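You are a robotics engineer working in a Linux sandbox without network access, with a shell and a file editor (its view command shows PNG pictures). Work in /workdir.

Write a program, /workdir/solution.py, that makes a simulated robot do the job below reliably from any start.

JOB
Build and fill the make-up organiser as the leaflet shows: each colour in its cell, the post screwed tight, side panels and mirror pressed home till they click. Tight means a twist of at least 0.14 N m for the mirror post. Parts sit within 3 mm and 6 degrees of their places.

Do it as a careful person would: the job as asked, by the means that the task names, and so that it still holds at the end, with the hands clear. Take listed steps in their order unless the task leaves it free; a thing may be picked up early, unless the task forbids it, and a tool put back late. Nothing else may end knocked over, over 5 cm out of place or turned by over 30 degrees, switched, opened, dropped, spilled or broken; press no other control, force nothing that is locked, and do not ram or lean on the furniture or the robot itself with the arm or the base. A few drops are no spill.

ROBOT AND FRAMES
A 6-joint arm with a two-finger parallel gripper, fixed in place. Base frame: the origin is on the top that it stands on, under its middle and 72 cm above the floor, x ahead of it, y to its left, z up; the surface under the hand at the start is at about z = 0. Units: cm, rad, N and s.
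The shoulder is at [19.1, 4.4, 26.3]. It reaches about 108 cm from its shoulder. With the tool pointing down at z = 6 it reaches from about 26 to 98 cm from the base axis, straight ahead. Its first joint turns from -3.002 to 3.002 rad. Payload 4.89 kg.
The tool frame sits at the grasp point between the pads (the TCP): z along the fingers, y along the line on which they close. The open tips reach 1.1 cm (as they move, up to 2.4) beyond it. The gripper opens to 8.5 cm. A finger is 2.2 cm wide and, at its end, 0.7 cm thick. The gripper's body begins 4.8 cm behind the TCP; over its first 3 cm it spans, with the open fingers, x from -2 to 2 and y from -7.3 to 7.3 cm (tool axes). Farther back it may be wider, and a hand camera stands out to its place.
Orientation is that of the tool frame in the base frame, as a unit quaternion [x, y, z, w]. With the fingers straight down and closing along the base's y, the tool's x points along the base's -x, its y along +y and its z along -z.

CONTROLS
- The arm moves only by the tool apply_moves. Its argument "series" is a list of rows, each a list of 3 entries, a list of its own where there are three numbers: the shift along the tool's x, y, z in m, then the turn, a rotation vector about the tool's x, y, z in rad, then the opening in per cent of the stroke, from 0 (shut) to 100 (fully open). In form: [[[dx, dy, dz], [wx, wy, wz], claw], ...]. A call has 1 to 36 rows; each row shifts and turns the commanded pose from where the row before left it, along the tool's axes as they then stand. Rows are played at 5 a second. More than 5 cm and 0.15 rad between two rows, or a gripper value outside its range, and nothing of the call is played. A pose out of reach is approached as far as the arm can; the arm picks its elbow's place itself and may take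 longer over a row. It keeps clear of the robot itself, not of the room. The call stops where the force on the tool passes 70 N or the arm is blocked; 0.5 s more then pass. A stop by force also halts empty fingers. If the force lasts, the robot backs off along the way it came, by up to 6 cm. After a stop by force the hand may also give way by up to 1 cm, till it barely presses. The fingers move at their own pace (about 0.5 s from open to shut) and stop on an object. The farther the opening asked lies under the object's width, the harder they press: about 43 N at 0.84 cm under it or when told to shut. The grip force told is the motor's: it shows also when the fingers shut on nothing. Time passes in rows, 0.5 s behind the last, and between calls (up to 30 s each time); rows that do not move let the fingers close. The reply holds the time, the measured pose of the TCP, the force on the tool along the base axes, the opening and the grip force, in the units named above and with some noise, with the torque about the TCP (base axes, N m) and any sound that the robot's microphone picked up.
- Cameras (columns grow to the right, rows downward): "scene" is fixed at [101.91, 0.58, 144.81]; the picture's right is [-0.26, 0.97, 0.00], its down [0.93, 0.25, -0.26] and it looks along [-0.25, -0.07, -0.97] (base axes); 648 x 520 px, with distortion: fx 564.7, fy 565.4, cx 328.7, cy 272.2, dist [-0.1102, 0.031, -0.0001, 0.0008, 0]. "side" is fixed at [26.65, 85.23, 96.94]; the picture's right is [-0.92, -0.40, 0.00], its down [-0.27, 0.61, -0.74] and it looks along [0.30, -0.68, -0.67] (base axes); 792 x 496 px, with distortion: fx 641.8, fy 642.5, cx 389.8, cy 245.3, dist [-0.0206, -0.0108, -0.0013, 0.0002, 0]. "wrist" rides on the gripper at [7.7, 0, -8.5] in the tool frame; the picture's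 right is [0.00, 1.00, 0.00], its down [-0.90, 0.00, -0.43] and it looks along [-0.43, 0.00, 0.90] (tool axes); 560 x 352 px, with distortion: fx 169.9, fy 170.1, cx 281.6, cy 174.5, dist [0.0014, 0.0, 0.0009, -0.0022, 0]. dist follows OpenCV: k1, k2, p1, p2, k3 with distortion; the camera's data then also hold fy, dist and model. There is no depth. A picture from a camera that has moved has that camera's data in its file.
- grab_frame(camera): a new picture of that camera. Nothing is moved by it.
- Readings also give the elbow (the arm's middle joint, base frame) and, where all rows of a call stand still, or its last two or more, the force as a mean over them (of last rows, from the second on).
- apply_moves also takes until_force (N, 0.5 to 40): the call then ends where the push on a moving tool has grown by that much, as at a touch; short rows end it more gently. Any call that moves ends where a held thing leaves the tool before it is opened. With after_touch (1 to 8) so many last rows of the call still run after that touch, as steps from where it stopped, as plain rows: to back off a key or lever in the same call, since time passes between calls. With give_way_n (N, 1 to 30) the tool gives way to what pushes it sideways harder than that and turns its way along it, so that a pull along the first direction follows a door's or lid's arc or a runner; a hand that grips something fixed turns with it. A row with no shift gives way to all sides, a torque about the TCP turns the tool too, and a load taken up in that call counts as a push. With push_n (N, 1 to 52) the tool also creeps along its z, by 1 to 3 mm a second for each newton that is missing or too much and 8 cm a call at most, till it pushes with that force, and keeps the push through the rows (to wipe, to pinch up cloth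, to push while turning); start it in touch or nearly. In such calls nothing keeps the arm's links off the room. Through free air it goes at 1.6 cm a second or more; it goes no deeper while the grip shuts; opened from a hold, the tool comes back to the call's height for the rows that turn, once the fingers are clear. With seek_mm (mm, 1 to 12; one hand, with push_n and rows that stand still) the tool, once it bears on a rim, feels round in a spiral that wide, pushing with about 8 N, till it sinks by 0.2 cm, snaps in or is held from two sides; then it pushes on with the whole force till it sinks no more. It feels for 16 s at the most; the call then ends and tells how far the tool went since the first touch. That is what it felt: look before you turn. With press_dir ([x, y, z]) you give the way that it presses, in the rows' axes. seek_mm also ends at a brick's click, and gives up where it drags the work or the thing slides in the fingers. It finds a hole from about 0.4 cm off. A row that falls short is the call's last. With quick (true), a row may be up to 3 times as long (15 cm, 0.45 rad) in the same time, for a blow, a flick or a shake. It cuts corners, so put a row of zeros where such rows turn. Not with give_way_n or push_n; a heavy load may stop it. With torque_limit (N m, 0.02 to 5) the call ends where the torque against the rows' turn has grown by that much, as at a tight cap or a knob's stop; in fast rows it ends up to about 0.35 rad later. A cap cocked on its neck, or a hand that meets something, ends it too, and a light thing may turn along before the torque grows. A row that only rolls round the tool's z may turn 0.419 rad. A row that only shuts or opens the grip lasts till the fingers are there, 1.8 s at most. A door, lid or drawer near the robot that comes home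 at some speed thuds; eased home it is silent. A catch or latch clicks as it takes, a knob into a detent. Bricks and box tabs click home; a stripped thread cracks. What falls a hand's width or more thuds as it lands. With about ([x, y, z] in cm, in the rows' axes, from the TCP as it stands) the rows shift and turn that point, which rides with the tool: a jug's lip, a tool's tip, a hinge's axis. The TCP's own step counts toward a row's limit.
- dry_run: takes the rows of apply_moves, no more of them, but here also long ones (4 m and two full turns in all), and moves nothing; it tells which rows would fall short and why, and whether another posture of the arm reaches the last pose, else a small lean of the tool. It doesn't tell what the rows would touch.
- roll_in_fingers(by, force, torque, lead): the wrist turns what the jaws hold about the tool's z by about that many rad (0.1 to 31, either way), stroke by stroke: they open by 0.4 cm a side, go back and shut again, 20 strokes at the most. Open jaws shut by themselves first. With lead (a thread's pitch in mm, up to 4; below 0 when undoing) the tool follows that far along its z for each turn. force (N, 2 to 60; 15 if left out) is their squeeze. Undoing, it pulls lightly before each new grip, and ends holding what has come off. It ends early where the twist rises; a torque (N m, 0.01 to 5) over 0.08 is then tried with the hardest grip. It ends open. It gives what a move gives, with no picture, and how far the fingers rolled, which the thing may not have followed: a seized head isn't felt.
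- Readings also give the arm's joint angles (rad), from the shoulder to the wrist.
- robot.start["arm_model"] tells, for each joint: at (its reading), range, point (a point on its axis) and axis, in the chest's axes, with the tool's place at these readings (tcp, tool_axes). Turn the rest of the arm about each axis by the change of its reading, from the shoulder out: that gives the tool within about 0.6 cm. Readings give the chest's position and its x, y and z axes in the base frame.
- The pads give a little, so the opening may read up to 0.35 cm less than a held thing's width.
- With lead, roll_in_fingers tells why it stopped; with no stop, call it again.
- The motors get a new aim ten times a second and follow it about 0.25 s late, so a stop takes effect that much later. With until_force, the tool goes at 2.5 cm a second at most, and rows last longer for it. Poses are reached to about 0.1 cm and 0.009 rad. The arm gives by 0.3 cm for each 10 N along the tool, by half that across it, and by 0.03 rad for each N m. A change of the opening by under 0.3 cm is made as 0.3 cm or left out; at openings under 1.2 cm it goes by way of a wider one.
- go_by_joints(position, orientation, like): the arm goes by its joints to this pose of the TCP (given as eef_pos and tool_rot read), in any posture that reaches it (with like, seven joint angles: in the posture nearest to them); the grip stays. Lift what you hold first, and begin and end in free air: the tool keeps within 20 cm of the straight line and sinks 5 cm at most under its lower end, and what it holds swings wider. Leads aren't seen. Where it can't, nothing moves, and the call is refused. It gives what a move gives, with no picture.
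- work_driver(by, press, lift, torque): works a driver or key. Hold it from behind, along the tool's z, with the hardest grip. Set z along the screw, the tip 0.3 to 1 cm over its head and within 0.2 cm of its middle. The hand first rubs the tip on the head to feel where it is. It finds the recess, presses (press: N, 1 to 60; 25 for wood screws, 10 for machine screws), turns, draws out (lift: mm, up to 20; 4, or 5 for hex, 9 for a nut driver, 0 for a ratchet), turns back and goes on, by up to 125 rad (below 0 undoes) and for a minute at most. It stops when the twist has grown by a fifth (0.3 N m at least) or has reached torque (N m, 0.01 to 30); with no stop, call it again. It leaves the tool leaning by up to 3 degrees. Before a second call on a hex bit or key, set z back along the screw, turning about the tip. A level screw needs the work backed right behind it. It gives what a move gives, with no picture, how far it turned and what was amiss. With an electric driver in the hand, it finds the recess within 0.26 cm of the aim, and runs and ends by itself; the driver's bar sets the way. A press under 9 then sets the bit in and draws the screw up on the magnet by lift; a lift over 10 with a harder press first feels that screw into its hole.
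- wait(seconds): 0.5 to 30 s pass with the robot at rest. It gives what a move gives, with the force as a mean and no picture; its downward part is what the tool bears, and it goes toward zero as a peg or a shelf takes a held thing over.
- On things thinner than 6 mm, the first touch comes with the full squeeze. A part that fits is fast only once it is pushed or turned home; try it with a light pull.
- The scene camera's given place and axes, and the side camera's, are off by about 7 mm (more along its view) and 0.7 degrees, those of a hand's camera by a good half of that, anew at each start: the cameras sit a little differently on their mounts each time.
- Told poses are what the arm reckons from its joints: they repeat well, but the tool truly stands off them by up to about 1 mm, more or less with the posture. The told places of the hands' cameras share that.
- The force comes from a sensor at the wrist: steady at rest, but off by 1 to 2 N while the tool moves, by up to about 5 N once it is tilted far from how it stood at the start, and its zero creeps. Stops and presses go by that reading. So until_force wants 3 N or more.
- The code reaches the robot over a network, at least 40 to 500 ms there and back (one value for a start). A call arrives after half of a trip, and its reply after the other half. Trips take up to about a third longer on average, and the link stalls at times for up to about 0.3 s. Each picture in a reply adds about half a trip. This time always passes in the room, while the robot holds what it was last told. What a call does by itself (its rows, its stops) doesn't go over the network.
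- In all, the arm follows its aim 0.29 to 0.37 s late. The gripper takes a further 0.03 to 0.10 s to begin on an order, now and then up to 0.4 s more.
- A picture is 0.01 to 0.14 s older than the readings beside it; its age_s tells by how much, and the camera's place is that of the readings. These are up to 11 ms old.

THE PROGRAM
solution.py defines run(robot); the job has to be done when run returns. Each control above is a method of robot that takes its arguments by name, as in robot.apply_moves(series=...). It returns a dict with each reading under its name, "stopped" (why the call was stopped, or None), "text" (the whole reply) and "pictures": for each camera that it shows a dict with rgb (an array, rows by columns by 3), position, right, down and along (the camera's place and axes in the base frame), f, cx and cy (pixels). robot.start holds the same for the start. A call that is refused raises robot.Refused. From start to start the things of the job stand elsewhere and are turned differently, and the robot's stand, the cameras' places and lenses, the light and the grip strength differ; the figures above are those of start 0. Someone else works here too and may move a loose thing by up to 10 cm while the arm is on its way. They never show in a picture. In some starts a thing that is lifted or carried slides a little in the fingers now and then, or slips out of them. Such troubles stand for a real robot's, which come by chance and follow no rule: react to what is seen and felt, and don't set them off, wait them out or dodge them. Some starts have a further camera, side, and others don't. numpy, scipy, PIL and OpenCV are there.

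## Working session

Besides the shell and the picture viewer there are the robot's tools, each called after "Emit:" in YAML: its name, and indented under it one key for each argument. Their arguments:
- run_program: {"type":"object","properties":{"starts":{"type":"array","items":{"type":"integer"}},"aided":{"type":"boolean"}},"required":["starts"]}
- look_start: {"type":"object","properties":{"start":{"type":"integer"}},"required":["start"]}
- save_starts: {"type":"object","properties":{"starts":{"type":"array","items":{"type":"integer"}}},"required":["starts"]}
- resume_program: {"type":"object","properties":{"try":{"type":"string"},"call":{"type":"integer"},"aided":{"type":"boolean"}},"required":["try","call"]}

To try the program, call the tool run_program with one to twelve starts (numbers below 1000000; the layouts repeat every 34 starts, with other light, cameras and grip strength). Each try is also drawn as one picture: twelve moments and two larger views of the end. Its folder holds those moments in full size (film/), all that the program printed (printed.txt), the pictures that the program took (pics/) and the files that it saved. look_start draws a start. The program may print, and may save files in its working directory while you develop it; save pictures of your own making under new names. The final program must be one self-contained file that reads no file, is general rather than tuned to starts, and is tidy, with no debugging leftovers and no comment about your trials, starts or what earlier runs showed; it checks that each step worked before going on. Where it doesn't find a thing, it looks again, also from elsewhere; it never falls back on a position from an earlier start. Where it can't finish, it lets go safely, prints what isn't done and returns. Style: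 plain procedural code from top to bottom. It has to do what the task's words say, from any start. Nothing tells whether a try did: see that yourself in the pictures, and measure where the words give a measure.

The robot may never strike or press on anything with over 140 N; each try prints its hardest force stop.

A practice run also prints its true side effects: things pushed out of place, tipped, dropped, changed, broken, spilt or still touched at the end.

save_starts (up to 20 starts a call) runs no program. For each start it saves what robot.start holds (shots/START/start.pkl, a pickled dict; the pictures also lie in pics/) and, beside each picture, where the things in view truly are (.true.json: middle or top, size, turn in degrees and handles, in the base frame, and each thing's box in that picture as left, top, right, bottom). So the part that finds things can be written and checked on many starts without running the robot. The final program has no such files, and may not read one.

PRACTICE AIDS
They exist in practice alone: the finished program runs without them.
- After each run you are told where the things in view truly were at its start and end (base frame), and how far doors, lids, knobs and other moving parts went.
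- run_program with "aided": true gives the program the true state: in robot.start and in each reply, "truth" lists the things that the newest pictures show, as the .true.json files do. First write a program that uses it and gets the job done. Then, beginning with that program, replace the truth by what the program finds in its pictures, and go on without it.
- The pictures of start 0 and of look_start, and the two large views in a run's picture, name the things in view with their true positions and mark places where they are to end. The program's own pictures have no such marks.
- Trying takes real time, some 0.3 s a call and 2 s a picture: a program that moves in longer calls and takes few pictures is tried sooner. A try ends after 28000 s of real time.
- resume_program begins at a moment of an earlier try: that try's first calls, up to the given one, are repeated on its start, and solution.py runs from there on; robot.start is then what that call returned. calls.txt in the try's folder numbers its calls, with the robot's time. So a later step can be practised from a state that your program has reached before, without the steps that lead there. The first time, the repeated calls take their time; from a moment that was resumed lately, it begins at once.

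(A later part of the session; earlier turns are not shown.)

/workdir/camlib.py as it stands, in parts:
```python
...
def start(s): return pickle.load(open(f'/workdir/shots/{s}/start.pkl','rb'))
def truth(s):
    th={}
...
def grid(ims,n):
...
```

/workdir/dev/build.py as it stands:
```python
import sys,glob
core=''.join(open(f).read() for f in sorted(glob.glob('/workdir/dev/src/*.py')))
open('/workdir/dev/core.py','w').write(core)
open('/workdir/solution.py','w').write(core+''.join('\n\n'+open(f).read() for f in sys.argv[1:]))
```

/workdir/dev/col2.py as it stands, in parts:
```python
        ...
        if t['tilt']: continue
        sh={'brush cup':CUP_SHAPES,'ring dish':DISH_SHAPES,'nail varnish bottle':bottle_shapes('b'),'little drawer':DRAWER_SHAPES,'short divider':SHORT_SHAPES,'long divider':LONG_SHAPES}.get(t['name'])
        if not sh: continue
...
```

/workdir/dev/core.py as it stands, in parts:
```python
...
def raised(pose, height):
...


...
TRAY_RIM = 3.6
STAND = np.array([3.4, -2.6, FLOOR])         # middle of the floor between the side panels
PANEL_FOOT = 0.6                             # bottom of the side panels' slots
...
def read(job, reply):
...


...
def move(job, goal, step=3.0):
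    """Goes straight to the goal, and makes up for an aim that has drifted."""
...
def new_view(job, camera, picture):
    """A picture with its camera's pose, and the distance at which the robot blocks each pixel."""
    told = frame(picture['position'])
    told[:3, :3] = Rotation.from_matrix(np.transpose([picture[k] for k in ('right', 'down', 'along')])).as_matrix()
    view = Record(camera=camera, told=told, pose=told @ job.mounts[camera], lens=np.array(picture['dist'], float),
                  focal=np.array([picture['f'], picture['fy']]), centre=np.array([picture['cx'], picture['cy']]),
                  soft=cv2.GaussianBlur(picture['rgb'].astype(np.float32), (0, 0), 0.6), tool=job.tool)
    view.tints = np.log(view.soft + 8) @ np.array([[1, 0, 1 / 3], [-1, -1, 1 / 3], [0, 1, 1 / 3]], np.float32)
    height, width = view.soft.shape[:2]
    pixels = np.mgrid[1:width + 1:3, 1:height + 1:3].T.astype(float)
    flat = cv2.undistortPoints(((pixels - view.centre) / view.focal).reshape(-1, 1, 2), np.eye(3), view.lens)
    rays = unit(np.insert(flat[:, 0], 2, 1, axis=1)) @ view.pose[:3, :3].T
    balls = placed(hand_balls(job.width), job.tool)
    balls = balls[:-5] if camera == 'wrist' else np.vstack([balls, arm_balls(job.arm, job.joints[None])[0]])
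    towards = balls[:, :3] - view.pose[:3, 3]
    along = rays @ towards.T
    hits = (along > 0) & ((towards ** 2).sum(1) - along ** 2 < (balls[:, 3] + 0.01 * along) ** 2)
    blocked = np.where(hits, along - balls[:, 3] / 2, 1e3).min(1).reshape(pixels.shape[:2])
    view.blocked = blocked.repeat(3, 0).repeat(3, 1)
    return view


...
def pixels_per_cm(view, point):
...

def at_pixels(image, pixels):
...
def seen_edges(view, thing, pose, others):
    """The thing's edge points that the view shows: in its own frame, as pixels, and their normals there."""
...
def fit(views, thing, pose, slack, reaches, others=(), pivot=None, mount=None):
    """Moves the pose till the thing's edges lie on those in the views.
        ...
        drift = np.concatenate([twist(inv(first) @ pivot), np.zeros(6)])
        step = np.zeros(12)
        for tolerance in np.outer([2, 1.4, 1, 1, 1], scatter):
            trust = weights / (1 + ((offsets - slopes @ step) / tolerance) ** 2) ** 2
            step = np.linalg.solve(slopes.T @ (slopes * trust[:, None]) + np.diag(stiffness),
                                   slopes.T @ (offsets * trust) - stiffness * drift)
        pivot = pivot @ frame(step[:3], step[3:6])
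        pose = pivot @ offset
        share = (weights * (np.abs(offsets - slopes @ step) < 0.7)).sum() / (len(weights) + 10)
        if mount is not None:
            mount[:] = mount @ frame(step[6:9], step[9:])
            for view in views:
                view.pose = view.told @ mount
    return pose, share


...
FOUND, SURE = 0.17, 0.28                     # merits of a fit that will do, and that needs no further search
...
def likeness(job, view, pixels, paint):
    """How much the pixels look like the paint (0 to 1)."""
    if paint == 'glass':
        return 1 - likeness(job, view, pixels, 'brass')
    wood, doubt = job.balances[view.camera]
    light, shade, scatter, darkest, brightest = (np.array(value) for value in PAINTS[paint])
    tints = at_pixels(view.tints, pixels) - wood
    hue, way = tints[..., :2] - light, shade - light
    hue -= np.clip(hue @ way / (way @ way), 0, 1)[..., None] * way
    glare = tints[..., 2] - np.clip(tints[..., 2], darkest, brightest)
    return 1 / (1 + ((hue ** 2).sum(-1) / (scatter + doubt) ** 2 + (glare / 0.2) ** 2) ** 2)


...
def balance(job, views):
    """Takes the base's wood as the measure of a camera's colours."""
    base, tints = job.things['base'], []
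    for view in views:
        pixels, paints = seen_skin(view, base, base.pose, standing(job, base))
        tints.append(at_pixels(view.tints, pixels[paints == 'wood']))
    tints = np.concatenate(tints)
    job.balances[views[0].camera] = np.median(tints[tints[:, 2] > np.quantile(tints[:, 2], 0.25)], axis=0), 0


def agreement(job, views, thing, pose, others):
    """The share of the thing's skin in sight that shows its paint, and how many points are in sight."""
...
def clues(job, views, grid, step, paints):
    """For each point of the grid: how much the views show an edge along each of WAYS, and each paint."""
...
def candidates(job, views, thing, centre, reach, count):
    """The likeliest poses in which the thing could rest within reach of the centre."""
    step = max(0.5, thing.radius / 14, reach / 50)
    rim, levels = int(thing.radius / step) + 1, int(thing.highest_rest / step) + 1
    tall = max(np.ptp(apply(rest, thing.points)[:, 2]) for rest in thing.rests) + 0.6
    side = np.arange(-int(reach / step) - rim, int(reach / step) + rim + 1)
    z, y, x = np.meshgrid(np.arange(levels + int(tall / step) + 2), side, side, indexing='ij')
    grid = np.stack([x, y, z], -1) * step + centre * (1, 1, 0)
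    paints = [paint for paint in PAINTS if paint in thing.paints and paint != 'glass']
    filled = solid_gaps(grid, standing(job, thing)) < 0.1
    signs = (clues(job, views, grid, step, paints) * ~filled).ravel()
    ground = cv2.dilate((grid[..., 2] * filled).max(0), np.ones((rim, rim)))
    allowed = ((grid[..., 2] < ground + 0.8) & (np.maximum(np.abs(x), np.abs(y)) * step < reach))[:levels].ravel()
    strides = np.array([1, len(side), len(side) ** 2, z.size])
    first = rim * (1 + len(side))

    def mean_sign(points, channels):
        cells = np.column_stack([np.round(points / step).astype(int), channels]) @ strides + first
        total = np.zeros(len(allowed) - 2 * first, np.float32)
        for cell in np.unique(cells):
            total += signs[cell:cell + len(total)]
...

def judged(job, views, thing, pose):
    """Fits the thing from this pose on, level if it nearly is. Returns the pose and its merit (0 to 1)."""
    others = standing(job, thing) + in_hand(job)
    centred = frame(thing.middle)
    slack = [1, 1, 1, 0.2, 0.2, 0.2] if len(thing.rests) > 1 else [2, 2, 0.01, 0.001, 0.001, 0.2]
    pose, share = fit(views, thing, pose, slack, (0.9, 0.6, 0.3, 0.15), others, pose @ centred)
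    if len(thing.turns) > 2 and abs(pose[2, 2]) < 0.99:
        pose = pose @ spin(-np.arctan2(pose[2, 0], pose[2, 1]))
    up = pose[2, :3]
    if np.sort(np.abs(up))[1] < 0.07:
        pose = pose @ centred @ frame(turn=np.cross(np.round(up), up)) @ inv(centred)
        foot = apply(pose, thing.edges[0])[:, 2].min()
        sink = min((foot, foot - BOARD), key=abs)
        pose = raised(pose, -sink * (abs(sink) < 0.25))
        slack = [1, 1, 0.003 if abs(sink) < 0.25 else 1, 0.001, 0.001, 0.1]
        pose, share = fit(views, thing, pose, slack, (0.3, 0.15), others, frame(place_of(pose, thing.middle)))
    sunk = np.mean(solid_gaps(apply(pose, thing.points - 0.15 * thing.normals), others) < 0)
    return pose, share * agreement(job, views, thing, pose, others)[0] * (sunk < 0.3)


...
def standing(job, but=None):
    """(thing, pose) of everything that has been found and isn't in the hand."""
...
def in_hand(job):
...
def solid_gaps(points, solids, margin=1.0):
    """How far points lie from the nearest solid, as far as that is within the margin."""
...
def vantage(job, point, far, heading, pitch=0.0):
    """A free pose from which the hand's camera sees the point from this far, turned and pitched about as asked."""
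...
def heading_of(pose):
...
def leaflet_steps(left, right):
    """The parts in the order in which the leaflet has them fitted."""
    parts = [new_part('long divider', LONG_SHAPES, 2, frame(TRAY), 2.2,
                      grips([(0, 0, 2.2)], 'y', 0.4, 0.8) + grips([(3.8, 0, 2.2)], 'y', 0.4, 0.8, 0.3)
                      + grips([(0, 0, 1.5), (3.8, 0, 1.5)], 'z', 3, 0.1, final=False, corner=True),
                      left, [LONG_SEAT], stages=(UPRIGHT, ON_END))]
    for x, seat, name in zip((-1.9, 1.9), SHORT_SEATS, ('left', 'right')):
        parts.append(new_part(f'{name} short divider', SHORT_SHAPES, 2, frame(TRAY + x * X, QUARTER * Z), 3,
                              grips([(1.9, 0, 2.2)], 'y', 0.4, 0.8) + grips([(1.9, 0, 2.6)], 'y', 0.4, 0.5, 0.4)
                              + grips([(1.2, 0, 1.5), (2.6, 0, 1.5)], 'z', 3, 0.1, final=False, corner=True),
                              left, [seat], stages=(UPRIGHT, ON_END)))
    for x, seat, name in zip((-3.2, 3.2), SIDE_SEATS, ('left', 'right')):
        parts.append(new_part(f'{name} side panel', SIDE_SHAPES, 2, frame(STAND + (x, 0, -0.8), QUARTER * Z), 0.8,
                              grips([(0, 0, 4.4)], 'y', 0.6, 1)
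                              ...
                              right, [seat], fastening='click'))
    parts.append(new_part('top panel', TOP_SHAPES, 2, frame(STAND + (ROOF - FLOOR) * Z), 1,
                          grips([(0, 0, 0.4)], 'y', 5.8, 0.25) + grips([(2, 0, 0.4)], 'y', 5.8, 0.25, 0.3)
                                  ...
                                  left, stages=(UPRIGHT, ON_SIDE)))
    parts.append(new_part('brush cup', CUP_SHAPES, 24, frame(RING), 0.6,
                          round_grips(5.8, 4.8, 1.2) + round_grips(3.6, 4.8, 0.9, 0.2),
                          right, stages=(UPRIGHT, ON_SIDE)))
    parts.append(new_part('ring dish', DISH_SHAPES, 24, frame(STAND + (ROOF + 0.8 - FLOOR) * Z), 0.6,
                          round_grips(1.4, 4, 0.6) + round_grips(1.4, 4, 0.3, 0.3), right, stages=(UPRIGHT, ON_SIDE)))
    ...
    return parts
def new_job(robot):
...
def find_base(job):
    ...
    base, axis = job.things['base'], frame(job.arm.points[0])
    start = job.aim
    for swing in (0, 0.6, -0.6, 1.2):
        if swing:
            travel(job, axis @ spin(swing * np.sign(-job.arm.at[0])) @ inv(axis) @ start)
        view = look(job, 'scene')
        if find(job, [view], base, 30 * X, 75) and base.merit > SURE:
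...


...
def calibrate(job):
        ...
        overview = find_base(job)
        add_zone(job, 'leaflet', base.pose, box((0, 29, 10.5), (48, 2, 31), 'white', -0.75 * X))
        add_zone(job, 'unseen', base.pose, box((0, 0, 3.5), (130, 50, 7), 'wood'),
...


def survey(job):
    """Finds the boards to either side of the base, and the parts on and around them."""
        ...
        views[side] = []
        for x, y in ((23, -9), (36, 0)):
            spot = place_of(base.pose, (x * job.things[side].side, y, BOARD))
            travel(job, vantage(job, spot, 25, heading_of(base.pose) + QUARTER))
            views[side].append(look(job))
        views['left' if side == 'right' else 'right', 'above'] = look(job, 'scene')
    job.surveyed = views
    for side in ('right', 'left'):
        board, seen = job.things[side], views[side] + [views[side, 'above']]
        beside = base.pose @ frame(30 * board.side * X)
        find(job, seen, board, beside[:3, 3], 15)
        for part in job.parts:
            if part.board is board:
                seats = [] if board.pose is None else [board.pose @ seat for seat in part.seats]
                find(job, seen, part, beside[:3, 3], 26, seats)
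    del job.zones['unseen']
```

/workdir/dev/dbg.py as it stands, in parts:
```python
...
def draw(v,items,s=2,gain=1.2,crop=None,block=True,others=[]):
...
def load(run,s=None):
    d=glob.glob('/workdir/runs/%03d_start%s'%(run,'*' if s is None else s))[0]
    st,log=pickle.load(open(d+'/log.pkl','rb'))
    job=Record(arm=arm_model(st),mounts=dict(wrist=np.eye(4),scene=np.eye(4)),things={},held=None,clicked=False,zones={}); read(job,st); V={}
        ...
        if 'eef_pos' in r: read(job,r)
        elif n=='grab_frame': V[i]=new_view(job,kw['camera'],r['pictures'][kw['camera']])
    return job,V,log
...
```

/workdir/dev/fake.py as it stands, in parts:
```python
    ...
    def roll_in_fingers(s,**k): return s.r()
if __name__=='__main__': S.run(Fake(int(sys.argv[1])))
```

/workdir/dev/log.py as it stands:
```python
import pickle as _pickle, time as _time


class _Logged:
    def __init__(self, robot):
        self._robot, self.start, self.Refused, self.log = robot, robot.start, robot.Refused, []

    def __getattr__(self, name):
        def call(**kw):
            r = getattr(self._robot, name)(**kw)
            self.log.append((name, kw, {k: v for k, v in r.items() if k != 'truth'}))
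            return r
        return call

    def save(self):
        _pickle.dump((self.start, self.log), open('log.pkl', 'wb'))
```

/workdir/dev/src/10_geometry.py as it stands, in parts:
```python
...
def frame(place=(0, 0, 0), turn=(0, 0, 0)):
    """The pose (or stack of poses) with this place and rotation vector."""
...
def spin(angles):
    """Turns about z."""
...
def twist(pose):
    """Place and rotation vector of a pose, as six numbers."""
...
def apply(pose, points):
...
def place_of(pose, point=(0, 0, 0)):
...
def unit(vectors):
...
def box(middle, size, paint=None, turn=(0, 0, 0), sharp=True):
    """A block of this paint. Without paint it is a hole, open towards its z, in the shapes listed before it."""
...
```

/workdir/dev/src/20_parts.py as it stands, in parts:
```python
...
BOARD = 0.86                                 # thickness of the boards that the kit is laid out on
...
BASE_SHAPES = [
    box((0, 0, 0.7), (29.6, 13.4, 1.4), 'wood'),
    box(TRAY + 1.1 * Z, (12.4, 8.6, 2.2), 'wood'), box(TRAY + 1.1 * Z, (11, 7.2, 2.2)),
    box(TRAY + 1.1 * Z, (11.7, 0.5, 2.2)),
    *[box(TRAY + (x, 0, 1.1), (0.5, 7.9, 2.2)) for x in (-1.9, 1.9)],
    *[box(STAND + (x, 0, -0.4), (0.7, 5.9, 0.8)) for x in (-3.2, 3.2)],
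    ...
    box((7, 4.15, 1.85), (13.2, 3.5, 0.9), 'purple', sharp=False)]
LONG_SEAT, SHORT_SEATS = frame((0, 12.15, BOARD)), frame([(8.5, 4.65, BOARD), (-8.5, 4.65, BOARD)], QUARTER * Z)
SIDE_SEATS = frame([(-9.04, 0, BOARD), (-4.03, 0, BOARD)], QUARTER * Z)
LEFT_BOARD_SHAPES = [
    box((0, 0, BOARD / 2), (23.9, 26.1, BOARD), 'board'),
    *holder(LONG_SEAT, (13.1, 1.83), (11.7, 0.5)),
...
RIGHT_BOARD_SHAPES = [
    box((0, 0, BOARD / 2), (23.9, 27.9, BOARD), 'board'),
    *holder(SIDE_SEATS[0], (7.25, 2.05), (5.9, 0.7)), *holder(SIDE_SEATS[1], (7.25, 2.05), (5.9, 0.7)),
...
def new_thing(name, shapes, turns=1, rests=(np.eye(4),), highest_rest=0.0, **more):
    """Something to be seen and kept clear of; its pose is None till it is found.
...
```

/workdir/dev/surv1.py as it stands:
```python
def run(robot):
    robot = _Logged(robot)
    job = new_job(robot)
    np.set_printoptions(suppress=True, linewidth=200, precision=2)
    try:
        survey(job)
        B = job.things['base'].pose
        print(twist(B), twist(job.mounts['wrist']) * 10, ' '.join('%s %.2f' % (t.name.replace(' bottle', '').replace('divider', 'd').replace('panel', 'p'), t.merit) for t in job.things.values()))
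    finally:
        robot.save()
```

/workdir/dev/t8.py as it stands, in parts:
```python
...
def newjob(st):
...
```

View /workdir/runs/010_start0/film.png

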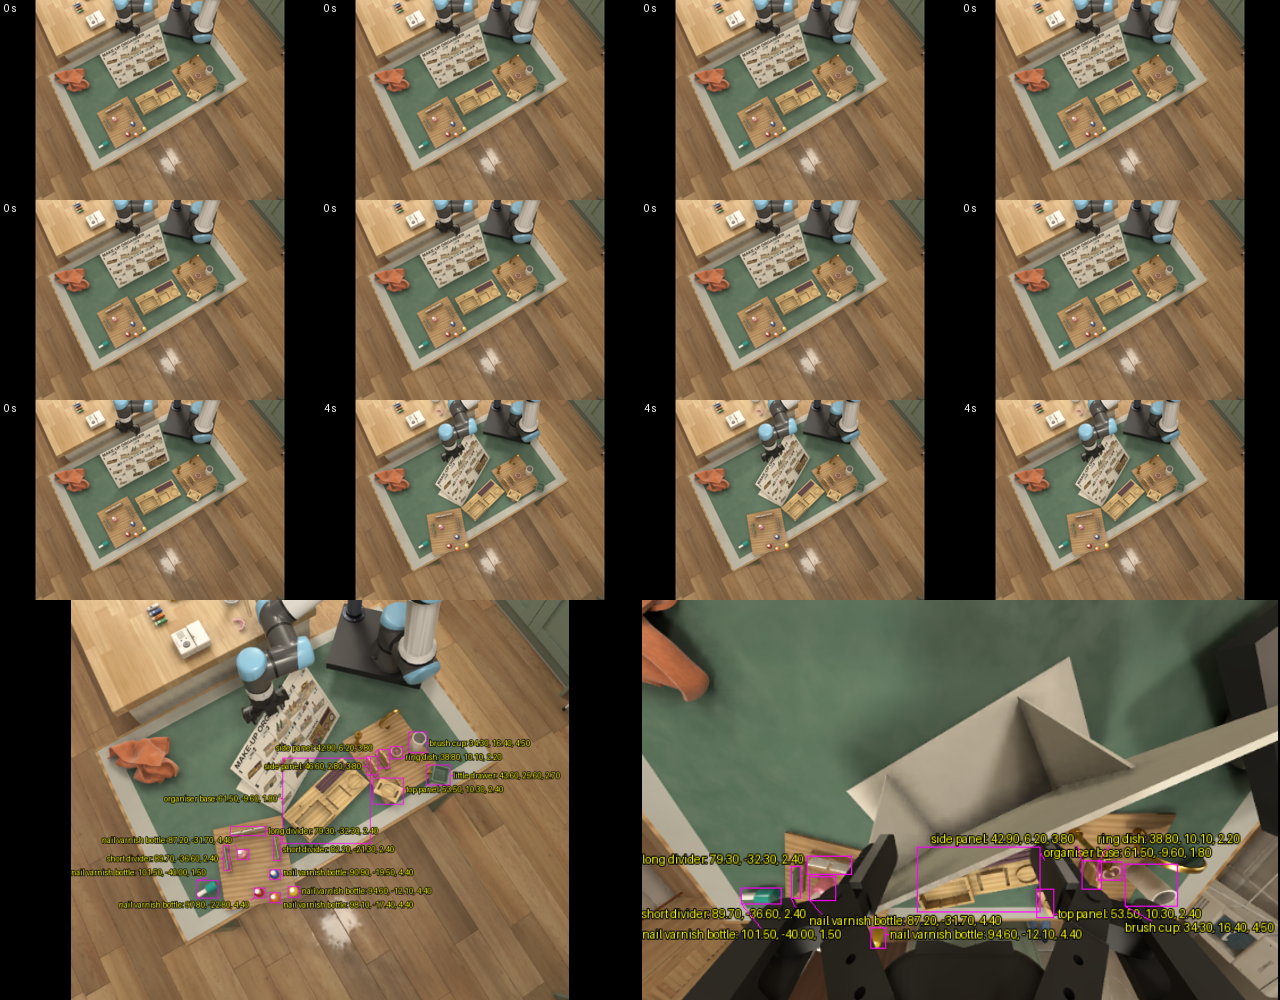

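```bash
cd /workdir/dev; cat > t10.py <<'E'
from t8 import *
from scipy.optimize import minimize
cal=pickle.load(open('cal_scene.pkl','rb')); base=new_thing('base',BASE_SHAPES)
ims=[]
for s in (0,3,12,22,33,5,7,10):
    st=start(s); job=newjob(st); job.mounts['scene']=cal[s][0]; job.mounts['side']=np.eye(4); B=cal[s][1]
    if 'side' not in st['pictures']: continue
    V=[new_view(job,c,st['pictures'][c]) for c in ('scene','side')]
    fit([V[1]],base,B,np.full(6,1e-5),(3,2,1.2,.7,.4),mount=job.mounts['side'])
    best=None
    for tilt in (.2,.35,.5,.65):
      for H in (26,28,30):
        F=new_thing('F',[box((0,0,H/2),(42,.3,H),'white')]); 
        for v0 in (20,23):
            p,sh=fit(V,F,B@frame((0,v0,0),-tilt*X),[3,3,.5,.2,.005,.1],(3,3,2,1,.5,.4))
            if best is None or sh>best[0]: best=(sh,H,p,F)
    sh,H,p,F=best; print(s,round(sh,2),H,twist(inv(B)@p).round(2),place_of(inv(B)@p,H*Z).round(1))
    if len(ims)<4: ims+=[draw(v,[(F,p)],1)[:480,:640] for v in V]
save('/tmp/a.png',grid(ims,2))
E
python t10.py
```

```text
0 0.98 30 [-0.13 19.42  0.53 -0.54 -0.01  0.02] [-0.5 34.7 26.3]
3 0.96 30 [-0.01 19.41  0.44 -0.53  0.    0.  ] [ 0.1 34.7 26.3]
12 0.94 30 [ 0.28 19.56  0.51 -0.54 -0.01  0.02] [-0.2 35.  26.2]
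22 0.99 30 [-0.   19.42  0.53 -0.53  0.   -0.  ] [ 0.1 34.6 26.4]
33 0.71 28 [ 0.24 19.84 -0.44 -0.51  0.    0.01] [ 0.3 33.5 24. ]
5 0.69 30 [-0.23 19.12  0.69 -0.53  0.01  0.01] [-0.1 34.3 26.6]
7 0.85 30 [ 1.37 19.2   0.46 -0.53  0.    0.01] [ 1.4 34.4 26.3]
10 0.73 30 [ 0.32 19.35  0.62 -0.54 -0.01 -0.01] [ 0.2 34.7 26.4]
```

```bash
cd /workdir/dev; python - <<'E'
def sub(f,a,b):
    s=open(f).read(); assert a in s,(f,a); open(f,'w').write(s.replace(a,b))
sub('src/60_survey.py',"box((0, 29, 10.5), (48, 2, 31), 'white', -0.75 * X))","box((0, 27.4, 13.2), (48, 3, 33), 'white', -0.53 * X),\n                 box((0, 38, 9), (48, 20, 18), 'white'))")
sub('src/60_survey.py',"    start = job.aim\n","    start = raised(job.aim, max(0, 36 - job.aim[2, 3]))\n")
sub('src/60_survey.py',"        if swing:\n","        if swing:\n            move(job, raised(job.aim, start[2, 3] - job.aim[2, 3]))\n")
E
python build.py log.py surv1.py
cat > replay.py <<'E'
from dbg import *
import core
class Replay:
    """gives back the logged replies in order; moves are ignored"""
    def __init__(s,run,n):
        s.start,s.log=pickle.load(open(glob.glob('/workdir/runs/%03d_start%d'%(run,n))[0]+'/log.pkl','rb')); s.i=0
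    def grab_frame(s,camera):
        while s.log[s.i][0]!='grab_frame':
            read(s.job,s.log[s.i][2]); s.job.aim=s.job.tool; s.i+=1
        assert s.log[s.i][1]['camera']==camera
        s.i+=1; return s.log[s.i-1][2]
def surveyed(run,n):
    r=Replay(run,n); job=new_job(r); r.job=job
    old=core.travel,core.vantage; core.travel=lambda *a:0; core.vantage=lambda *a:0
    survey(job); core.travel,core.vantage=old; return job
NAMES={'long divider':'long divider','short divider':'short divider','side panel':'side panel','top panel':'top panel','drawer':'little drawer','bottle':'nail varnish bottle','brush cup':'brush cup','ring dish':'ring dish'}
def report(job,n):
    tr=truth(n%34); out=[]
    for t in job.things.values():
        nm=[v for k,v in NAMES.items() if t.name.endswith(k)]; e=''
        if t.pose is None: e='LOST'
        elif nm:
            c=[x for x in tr if x['name']==nm[0]]
            if c:
                x=min(c,key=lambda x:norm(x['centre']-place_of(t.pose,t.middle))); d=norm(x['centre']-place_of(t.pose,t.middle)); dt=np.degrees(np.arccos(np.clip(t.pose[2,2],-1,1)))-x['tilt']
                if d>.35 or abs(dt)>5: e='!%.1f/%.0f'%(d,dt)
        elif t.name in('left','right','mirror'):
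            a=heading_of(inv(job.things['base'].pose)@t.pose)
            if abs(a)>.15 or t.pose[2,2]<.99: e='!yaw%.1f'%a
        out.append('%s %d%s'%(''.join(w[:3] for w in t.name.replace(' bottle','').split()[:2]),100*t.merit,e))
    print(n,' '.join(out))
if __name__=='__main__':
    ims=[]
    for a in sys.argv[1:]:
        run,n=map(int,a.split(':')); t=time.time(); job=surveyed(run,n); print(round(time.time()-t),end='s '); report(job,n)
        if len(ims)<8: ims+=[draw(v,standing(job),1.6,others=standing(job),block=False)[:400] for k in('left','right') for v in job.surveyed[k]]
    save('/tmp/a.png',grid(ims,2))
E
python replay.py 10:22 10:33 10:12
```

```text
42s 22 bas 23 lef 28!yaw-3.1 rig 36 londiv 38!19.7/34 lefsho 37!4.9/119 rigsho 29!23.5/12 lefsid 45 rigsid 56 toppan 25!23.8/159 dra 41 red 51 pin 32 ora 44 blu 24!3.1/-89 tea 33!1.2/0 yel 47 brucup 79 rindis 57 mirpos 58 mir 40
41s 33 bas 31 lef 31 rig 29 londiv 49!0.4/158 lefsho 41 rigsho 28!4.9/47 lefsid 48 rigsid 36 toppan 25!25.0/164 dra 37 red 37 pin 35 ora 26!3.0/3 blu 37 tea 34 yel 34!0.4/2 brucup 44 rindis 37!1.2/171 mirpos 45 mir 32
37s 12 bas 31 lef 20!yaw-3.1 rig 32 londiv 56!0.6/153 lefsho 46!5.1/90 rigsho 49!6.0/102 lefsid 54 rigsid 50 toppan 33!27.1/165 dra 34 red 45 pin 25 ora 37 blu 46 tea 19!3.2/5 yel 46 brucup 74 rindis 53 mirpos 51 mir 43
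```

View /tmp/a.png

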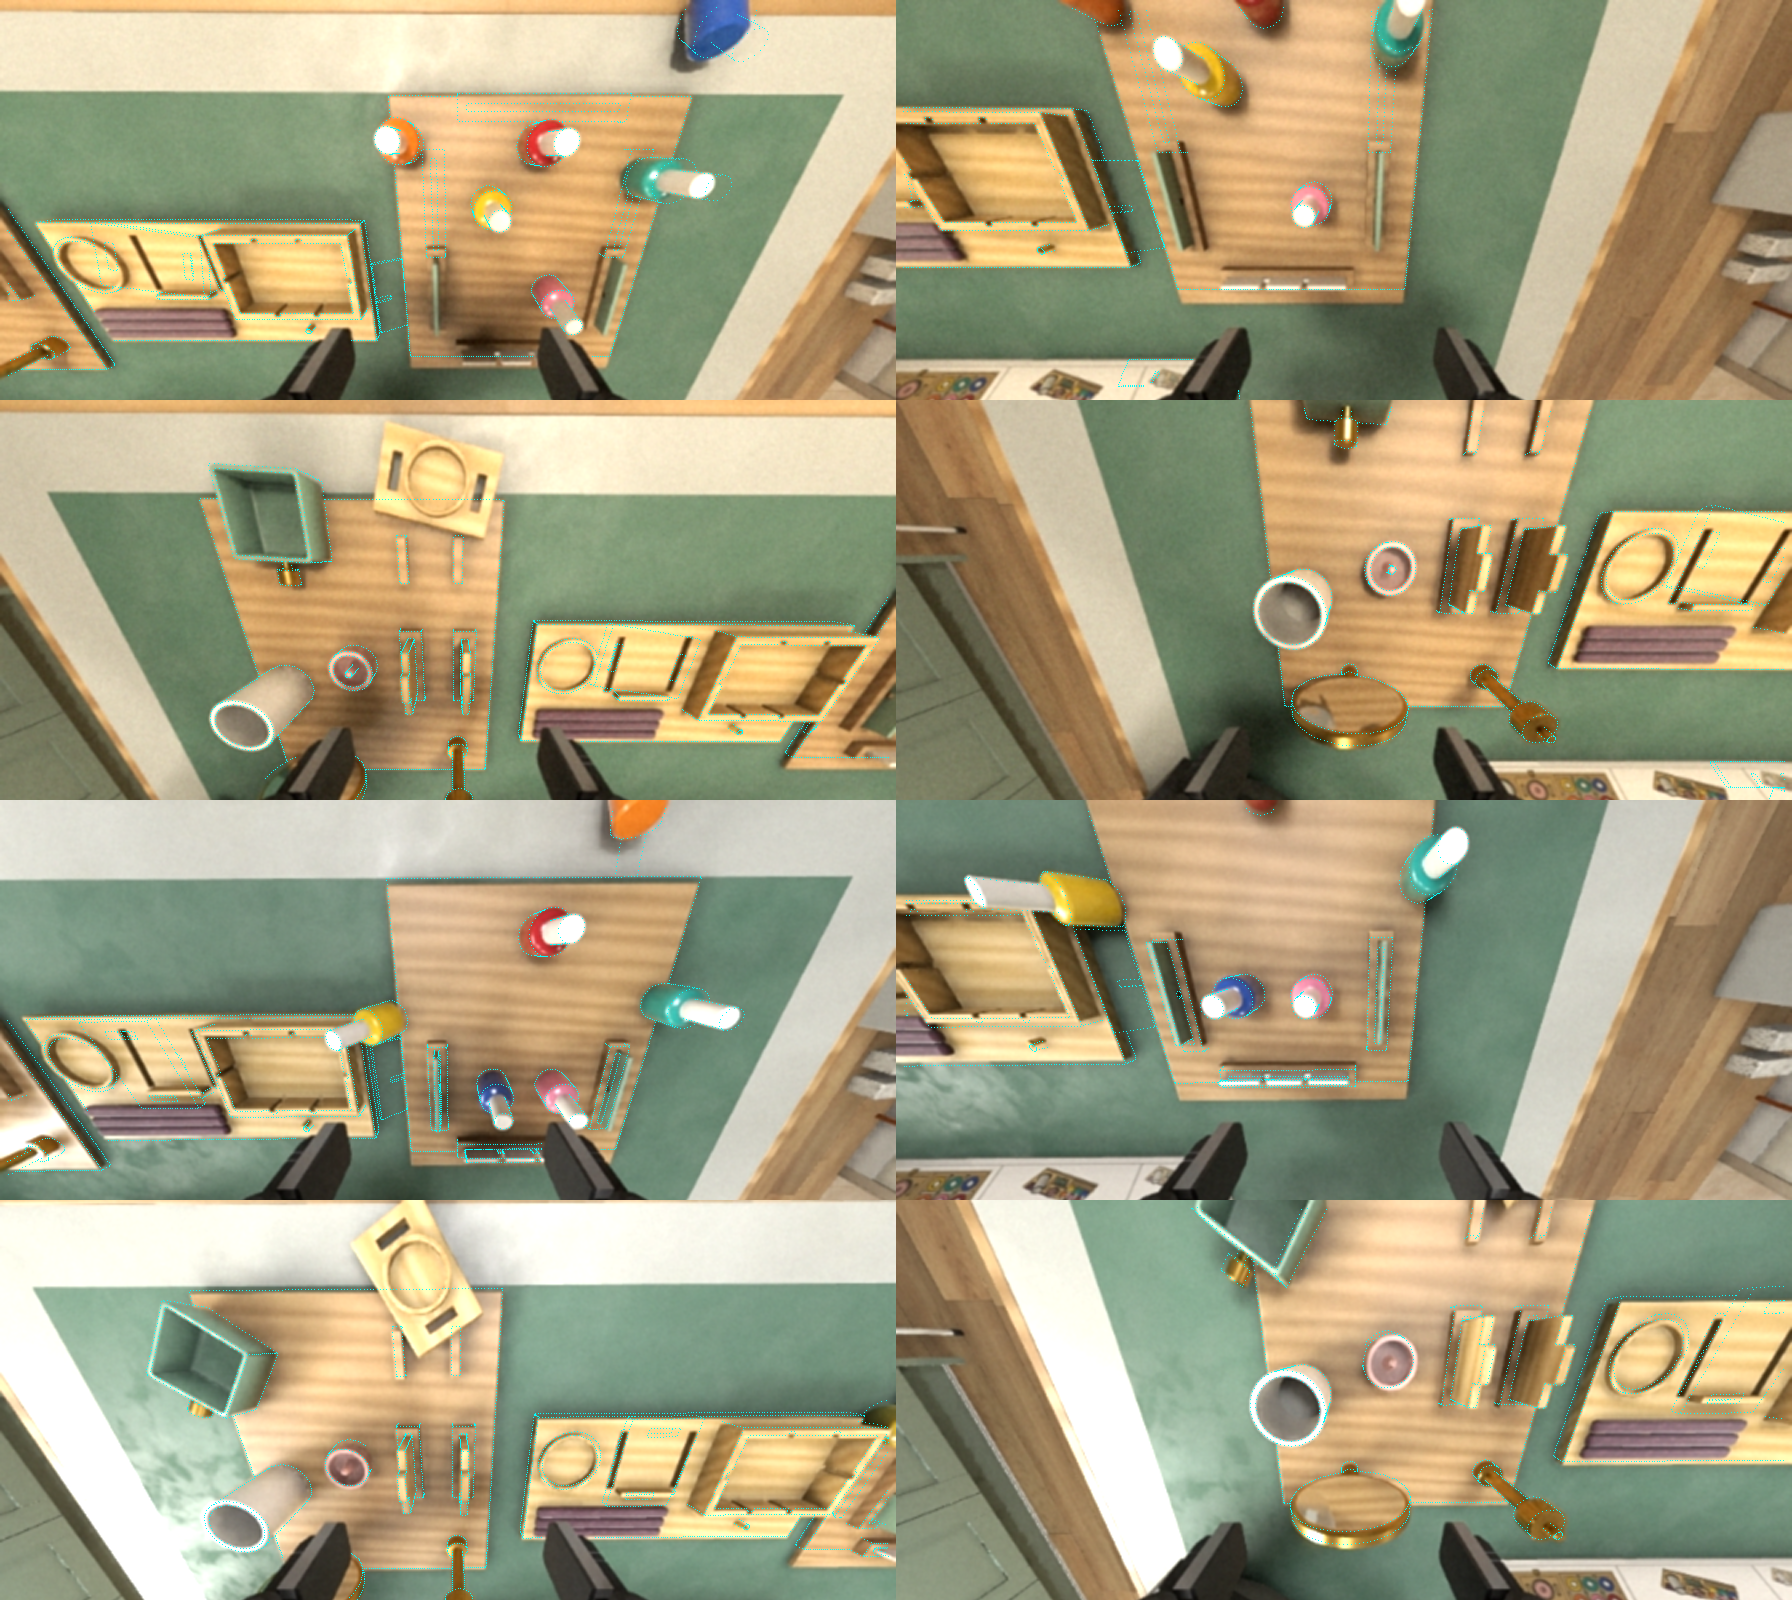

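```bash
cd /workdir/dev; cat > sub.py <<'E'
def sub(f,a,b):
    f='/workdir/dev/src/'+[x for x in __import__('os').listdir('/workdir/dev/src') if x.startswith(str(f))][0]
    s=open(f).read(); assert s.count(a)==1,(f,s.count(a),a); open(f,'w').write(s.replace(a,b))
def cut(f,a,b,new):
    f='/workdir/dev/src/'+[x for x in __import__('os').listdir('/workdir/dev/src') if x.startswith(str(f))][0]
    s=open(f).read(); i=s.index(a); j=s.index(b,i) if b else len(s); open(f,'w').write(s[:i]+new+s[j:])
E
python - <<'E'
from sub import *
sub(20,"frame((0, 12.15, BOARD)), frame([(8.5, 4.65, BOARD), (-8.5, 4.65, BOARD)]","frame((0, 11.25, BOARD)), frame([(8.5, 3.75, BOARD), (-8.5, 3.75, BOARD)]")
sub(20,"(23.9, 26.1, BOARD)","(23.9, 27.9, BOARD)")
sub(40,"""        share = (weights * (np.abs(offsets - slopes @ step) < 0.7)).sum() / (len(weights) + 10)
""","""        facing = unit(slopes[:, :3] @ pivot[:3, :3].T)[:, :2]
        matched = facing.T @ (facing * (weights * (np.abs(offsets - slopes @ step) < 0.7))[:, None])
        share = np.sqrt(max(np.linalg.det(matched), 0) / np.linalg.det(facing.T @ facing + 3 * np.eye(2)))
""")
sub(40,"""    height, width = view.soft.shape[:2]
""","""    view.glare = np.clip((view.soft.max(2) - 225) / 25, 0, 1)
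    height, width = view.soft.shape[:2]
""")
sub(45,"""    glare = tints[..., 2] - np.clip(tints[..., 2], darkest, brightest)
    return 1 / (1 + ((hue ** 2).sum(-1) / (scatter + doubt) ** 2 + (glare / 0.2) ** 2) ** 2)
""","""    excess = tints[..., 2] - np.clip(tints[..., 2], darkest, brightest)
    scatter = scatter + doubt + 0.1 * at_pixels(view.glare, pixels)
    return 1 / (1 + ((hue ** 2).sum(-1) / scatter ** 2 + (excess / 0.2) ** 2) ** 2)
""")
sub(45,"""        tints.append(at_pixels(view.tints, pixels[paints == 'wood']))
""","""        tints.append(at_pixels(view.tints, pixels[(paints == 'wood') & (at_pixels(view.glare, pixels) < 0.9)]))
""")
sub(45,"""    filled = solid_gaps(grid, standing(job, thing)) < 0.1
    signs = (clues(job, views, grid, step, paints) * ~filled).ravel()
""","""    filled = solid_gaps(grid, standing(job, thing)) < 0.1
    barred = solid_gaps(grid, [(zone, zone.pose) for zone in job.zones.values()]) < 0.1
    signs = (clues(job, views, grid, step, paints) * ~(filled | barred)).ravel()
""")
cut(45,"def judged(",None,'''def unclaimed(view, solids, centre, reach):
    """The view, blind along the edges that the solids near the centre account for."""
    claimed = np.zeros(view.blocked.shape, np.uint8)
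    solids = [(thing, pose) for thing, pose in solids if norm(pose[:2, 3] - centre[:2]) < reach + thing.radius + 8]
    for thing, pose in solids:
        column, row = np.round(seen_edges(view, thing, pose, solids)[1]).astype(int).T
        claimed[row, column] = 1
    size = 5 if pixels_per_cm(view, centre) > 5 else 3
    claimed = cv2.dilate(claimed, cv2.getStructuringElement(cv2.MORPH_ELLIPSE, (size, size)))
    return Record(**dict(vars(view), blocked=view.blocked * (1 - claimed)))


def settled(views, thing, pose, others):
    """Fits a thing at rest from this pose on: level if it nearly is, and then on the table or a board if nearly so."""
    centred = frame(thing.middle)
    slack = [1, 1, 1, 0.2, 0.2, 0.2] if len(thing.rests) > 1 else [2, 2, 0.01, 0.001, 0.001, 0.2]
    pose, _ = fit(views, thing, pose, slack, (0.9, 0.6, 0.3, 0.15), others, pose @ centred)
    if len(thing.turns) > 2 and abs(pose[2, 2]) < 0.99:
        pose = pose @ spin(-np.arctan2(pose[2, 0], pose[2, 1]))
    up = pose[2, :3]
    if np.sort(np.abs(up))[1] < 0.07:
        pose = pose @ centred @ frame(turn=np.cross(np.round(up), up)) @ inv(centred)
        foot = apply(pose, thing.edges[0])[:, 2].min()
        sink = min((foot, foot - BOARD), key=abs)
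        pose = raised(pose, -sink * (abs(sink) < 0.25))
        slack = [1, 1, 0.003 if abs(sink) < 0.25 else 1, 0.001, 0.001, 0.1]
        pose, _ = fit(views, thing, pose, slack, (0.3, 0.15), others, frame(place_of(pose, thing.middle)))
    return pose


def merit(job, views, thing, pose, others):
    """How well the thing at this pose shows in the views (0 to 1); less if it floats, or is sunk in another."""
    points = apply(pose, thing.points)
    gap = np.minimum(solid_gaps(points, others), points[:, 2]).min()
    sunk = np.mean(solid_gaps(apply(pose, thing.points - 0.15 * thing.normals), others) < 0)
    share = fit(views, thing, pose, np.full(6, 1e-4), [0], others)[1]
    return share * agreement(job, views, thing, pose, others)[0] * (1 if gap < 0.5 else 0.6) * max(0, 1 - 2 * sunk)


def find(job, views, thing, centre, reach, likely=()):
    """Looks for the thing at the likely poses, then within reach of the centre. Returns whether it is found."""
    others = standing(job, thing) + in_hand(job)
    bare = [unclaimed(view, others, centre, reach) for view in views]
    poses = [settled(views, thing, pose, others) for pose in likely]
    merits = [merit(job, bare, thing, pose, others) for pose in poses]
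    if max(merits, default=0) < SURE:
        poses += [settled(views, thing, pose, others) for pose in candidates(job, bare, thing, centre, reach, 8)]
        merits += [merit(job, bare, thing, pose, others) for pose in poses[len(merits):]]
    thing.merit = max(merits)
    if thing.merit > FOUND:
        thing.pose = poses[np.argmax(merits)]
    return thing.merit > FOUND
''')
sub(60,"((23, -9), (36, 0))","((23, -13), (37, -4))")
sub(60,"vantage(job, spot, 25,","vantage(job, spot, 27,")
sub(60,"    job.surveyed = views\n","    job.surveyed = views\n    del job.zones['unseen']\n")
sub(60,"26, seats)\n    del job.zones['unseen']\n","26, seats)\n")
sub(60,"""        for part in job.parts:
""","""        for part in sorted(job.parts, key=lambda part: not len(part.seats)):
""")
E
python build.py log.py surv1.py; python replay.py 10:22 10:33 10:12
```

```text
Traceback (most recent call last):
  File "/workdir/dev/replay.py", line 35, in <module>
    run,n=map(int,a.split(':')); t=time.time(); job=surveyed(run,n); print(round(time.time()-t),end='s '); report(job,n)
                                                    ~~~~~~~~^^^^^^^
  File "/workdir/dev/replay.py", line 15, in surveyed
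    survey(job); core.travel,core.vantage=old; return job
    ~~~~~~^^^^^
  File "/workdir/dev/core.py", line 971, in survey
    calibrate(job)
    ~~~~~~~~~^^^^^
  File "/workdir/dev/core.py", line 947, in calibrate
    overview = find_base(job)
  File "/workdir/dev/core.py", line 931, in find_base
    view = look(job, 'scene')
  File "/workdir/dev/core.py", line 433, in look
    return new_view(job, camera, job.robot.grab_frame(camera=camera)['pictures'][camera])
                                 ~~~~~~~~~~~~~~~~~~~~^^^^^^^^^^^^^^^
  File "/workdir/dev/replay.py", line 10, in grab_frame
    assert s.log[s.i][1]['camera']==camera
           ^^^^^^^^^^^^^^^^^^^^^^^^^^^^^^^
AssertionError
```

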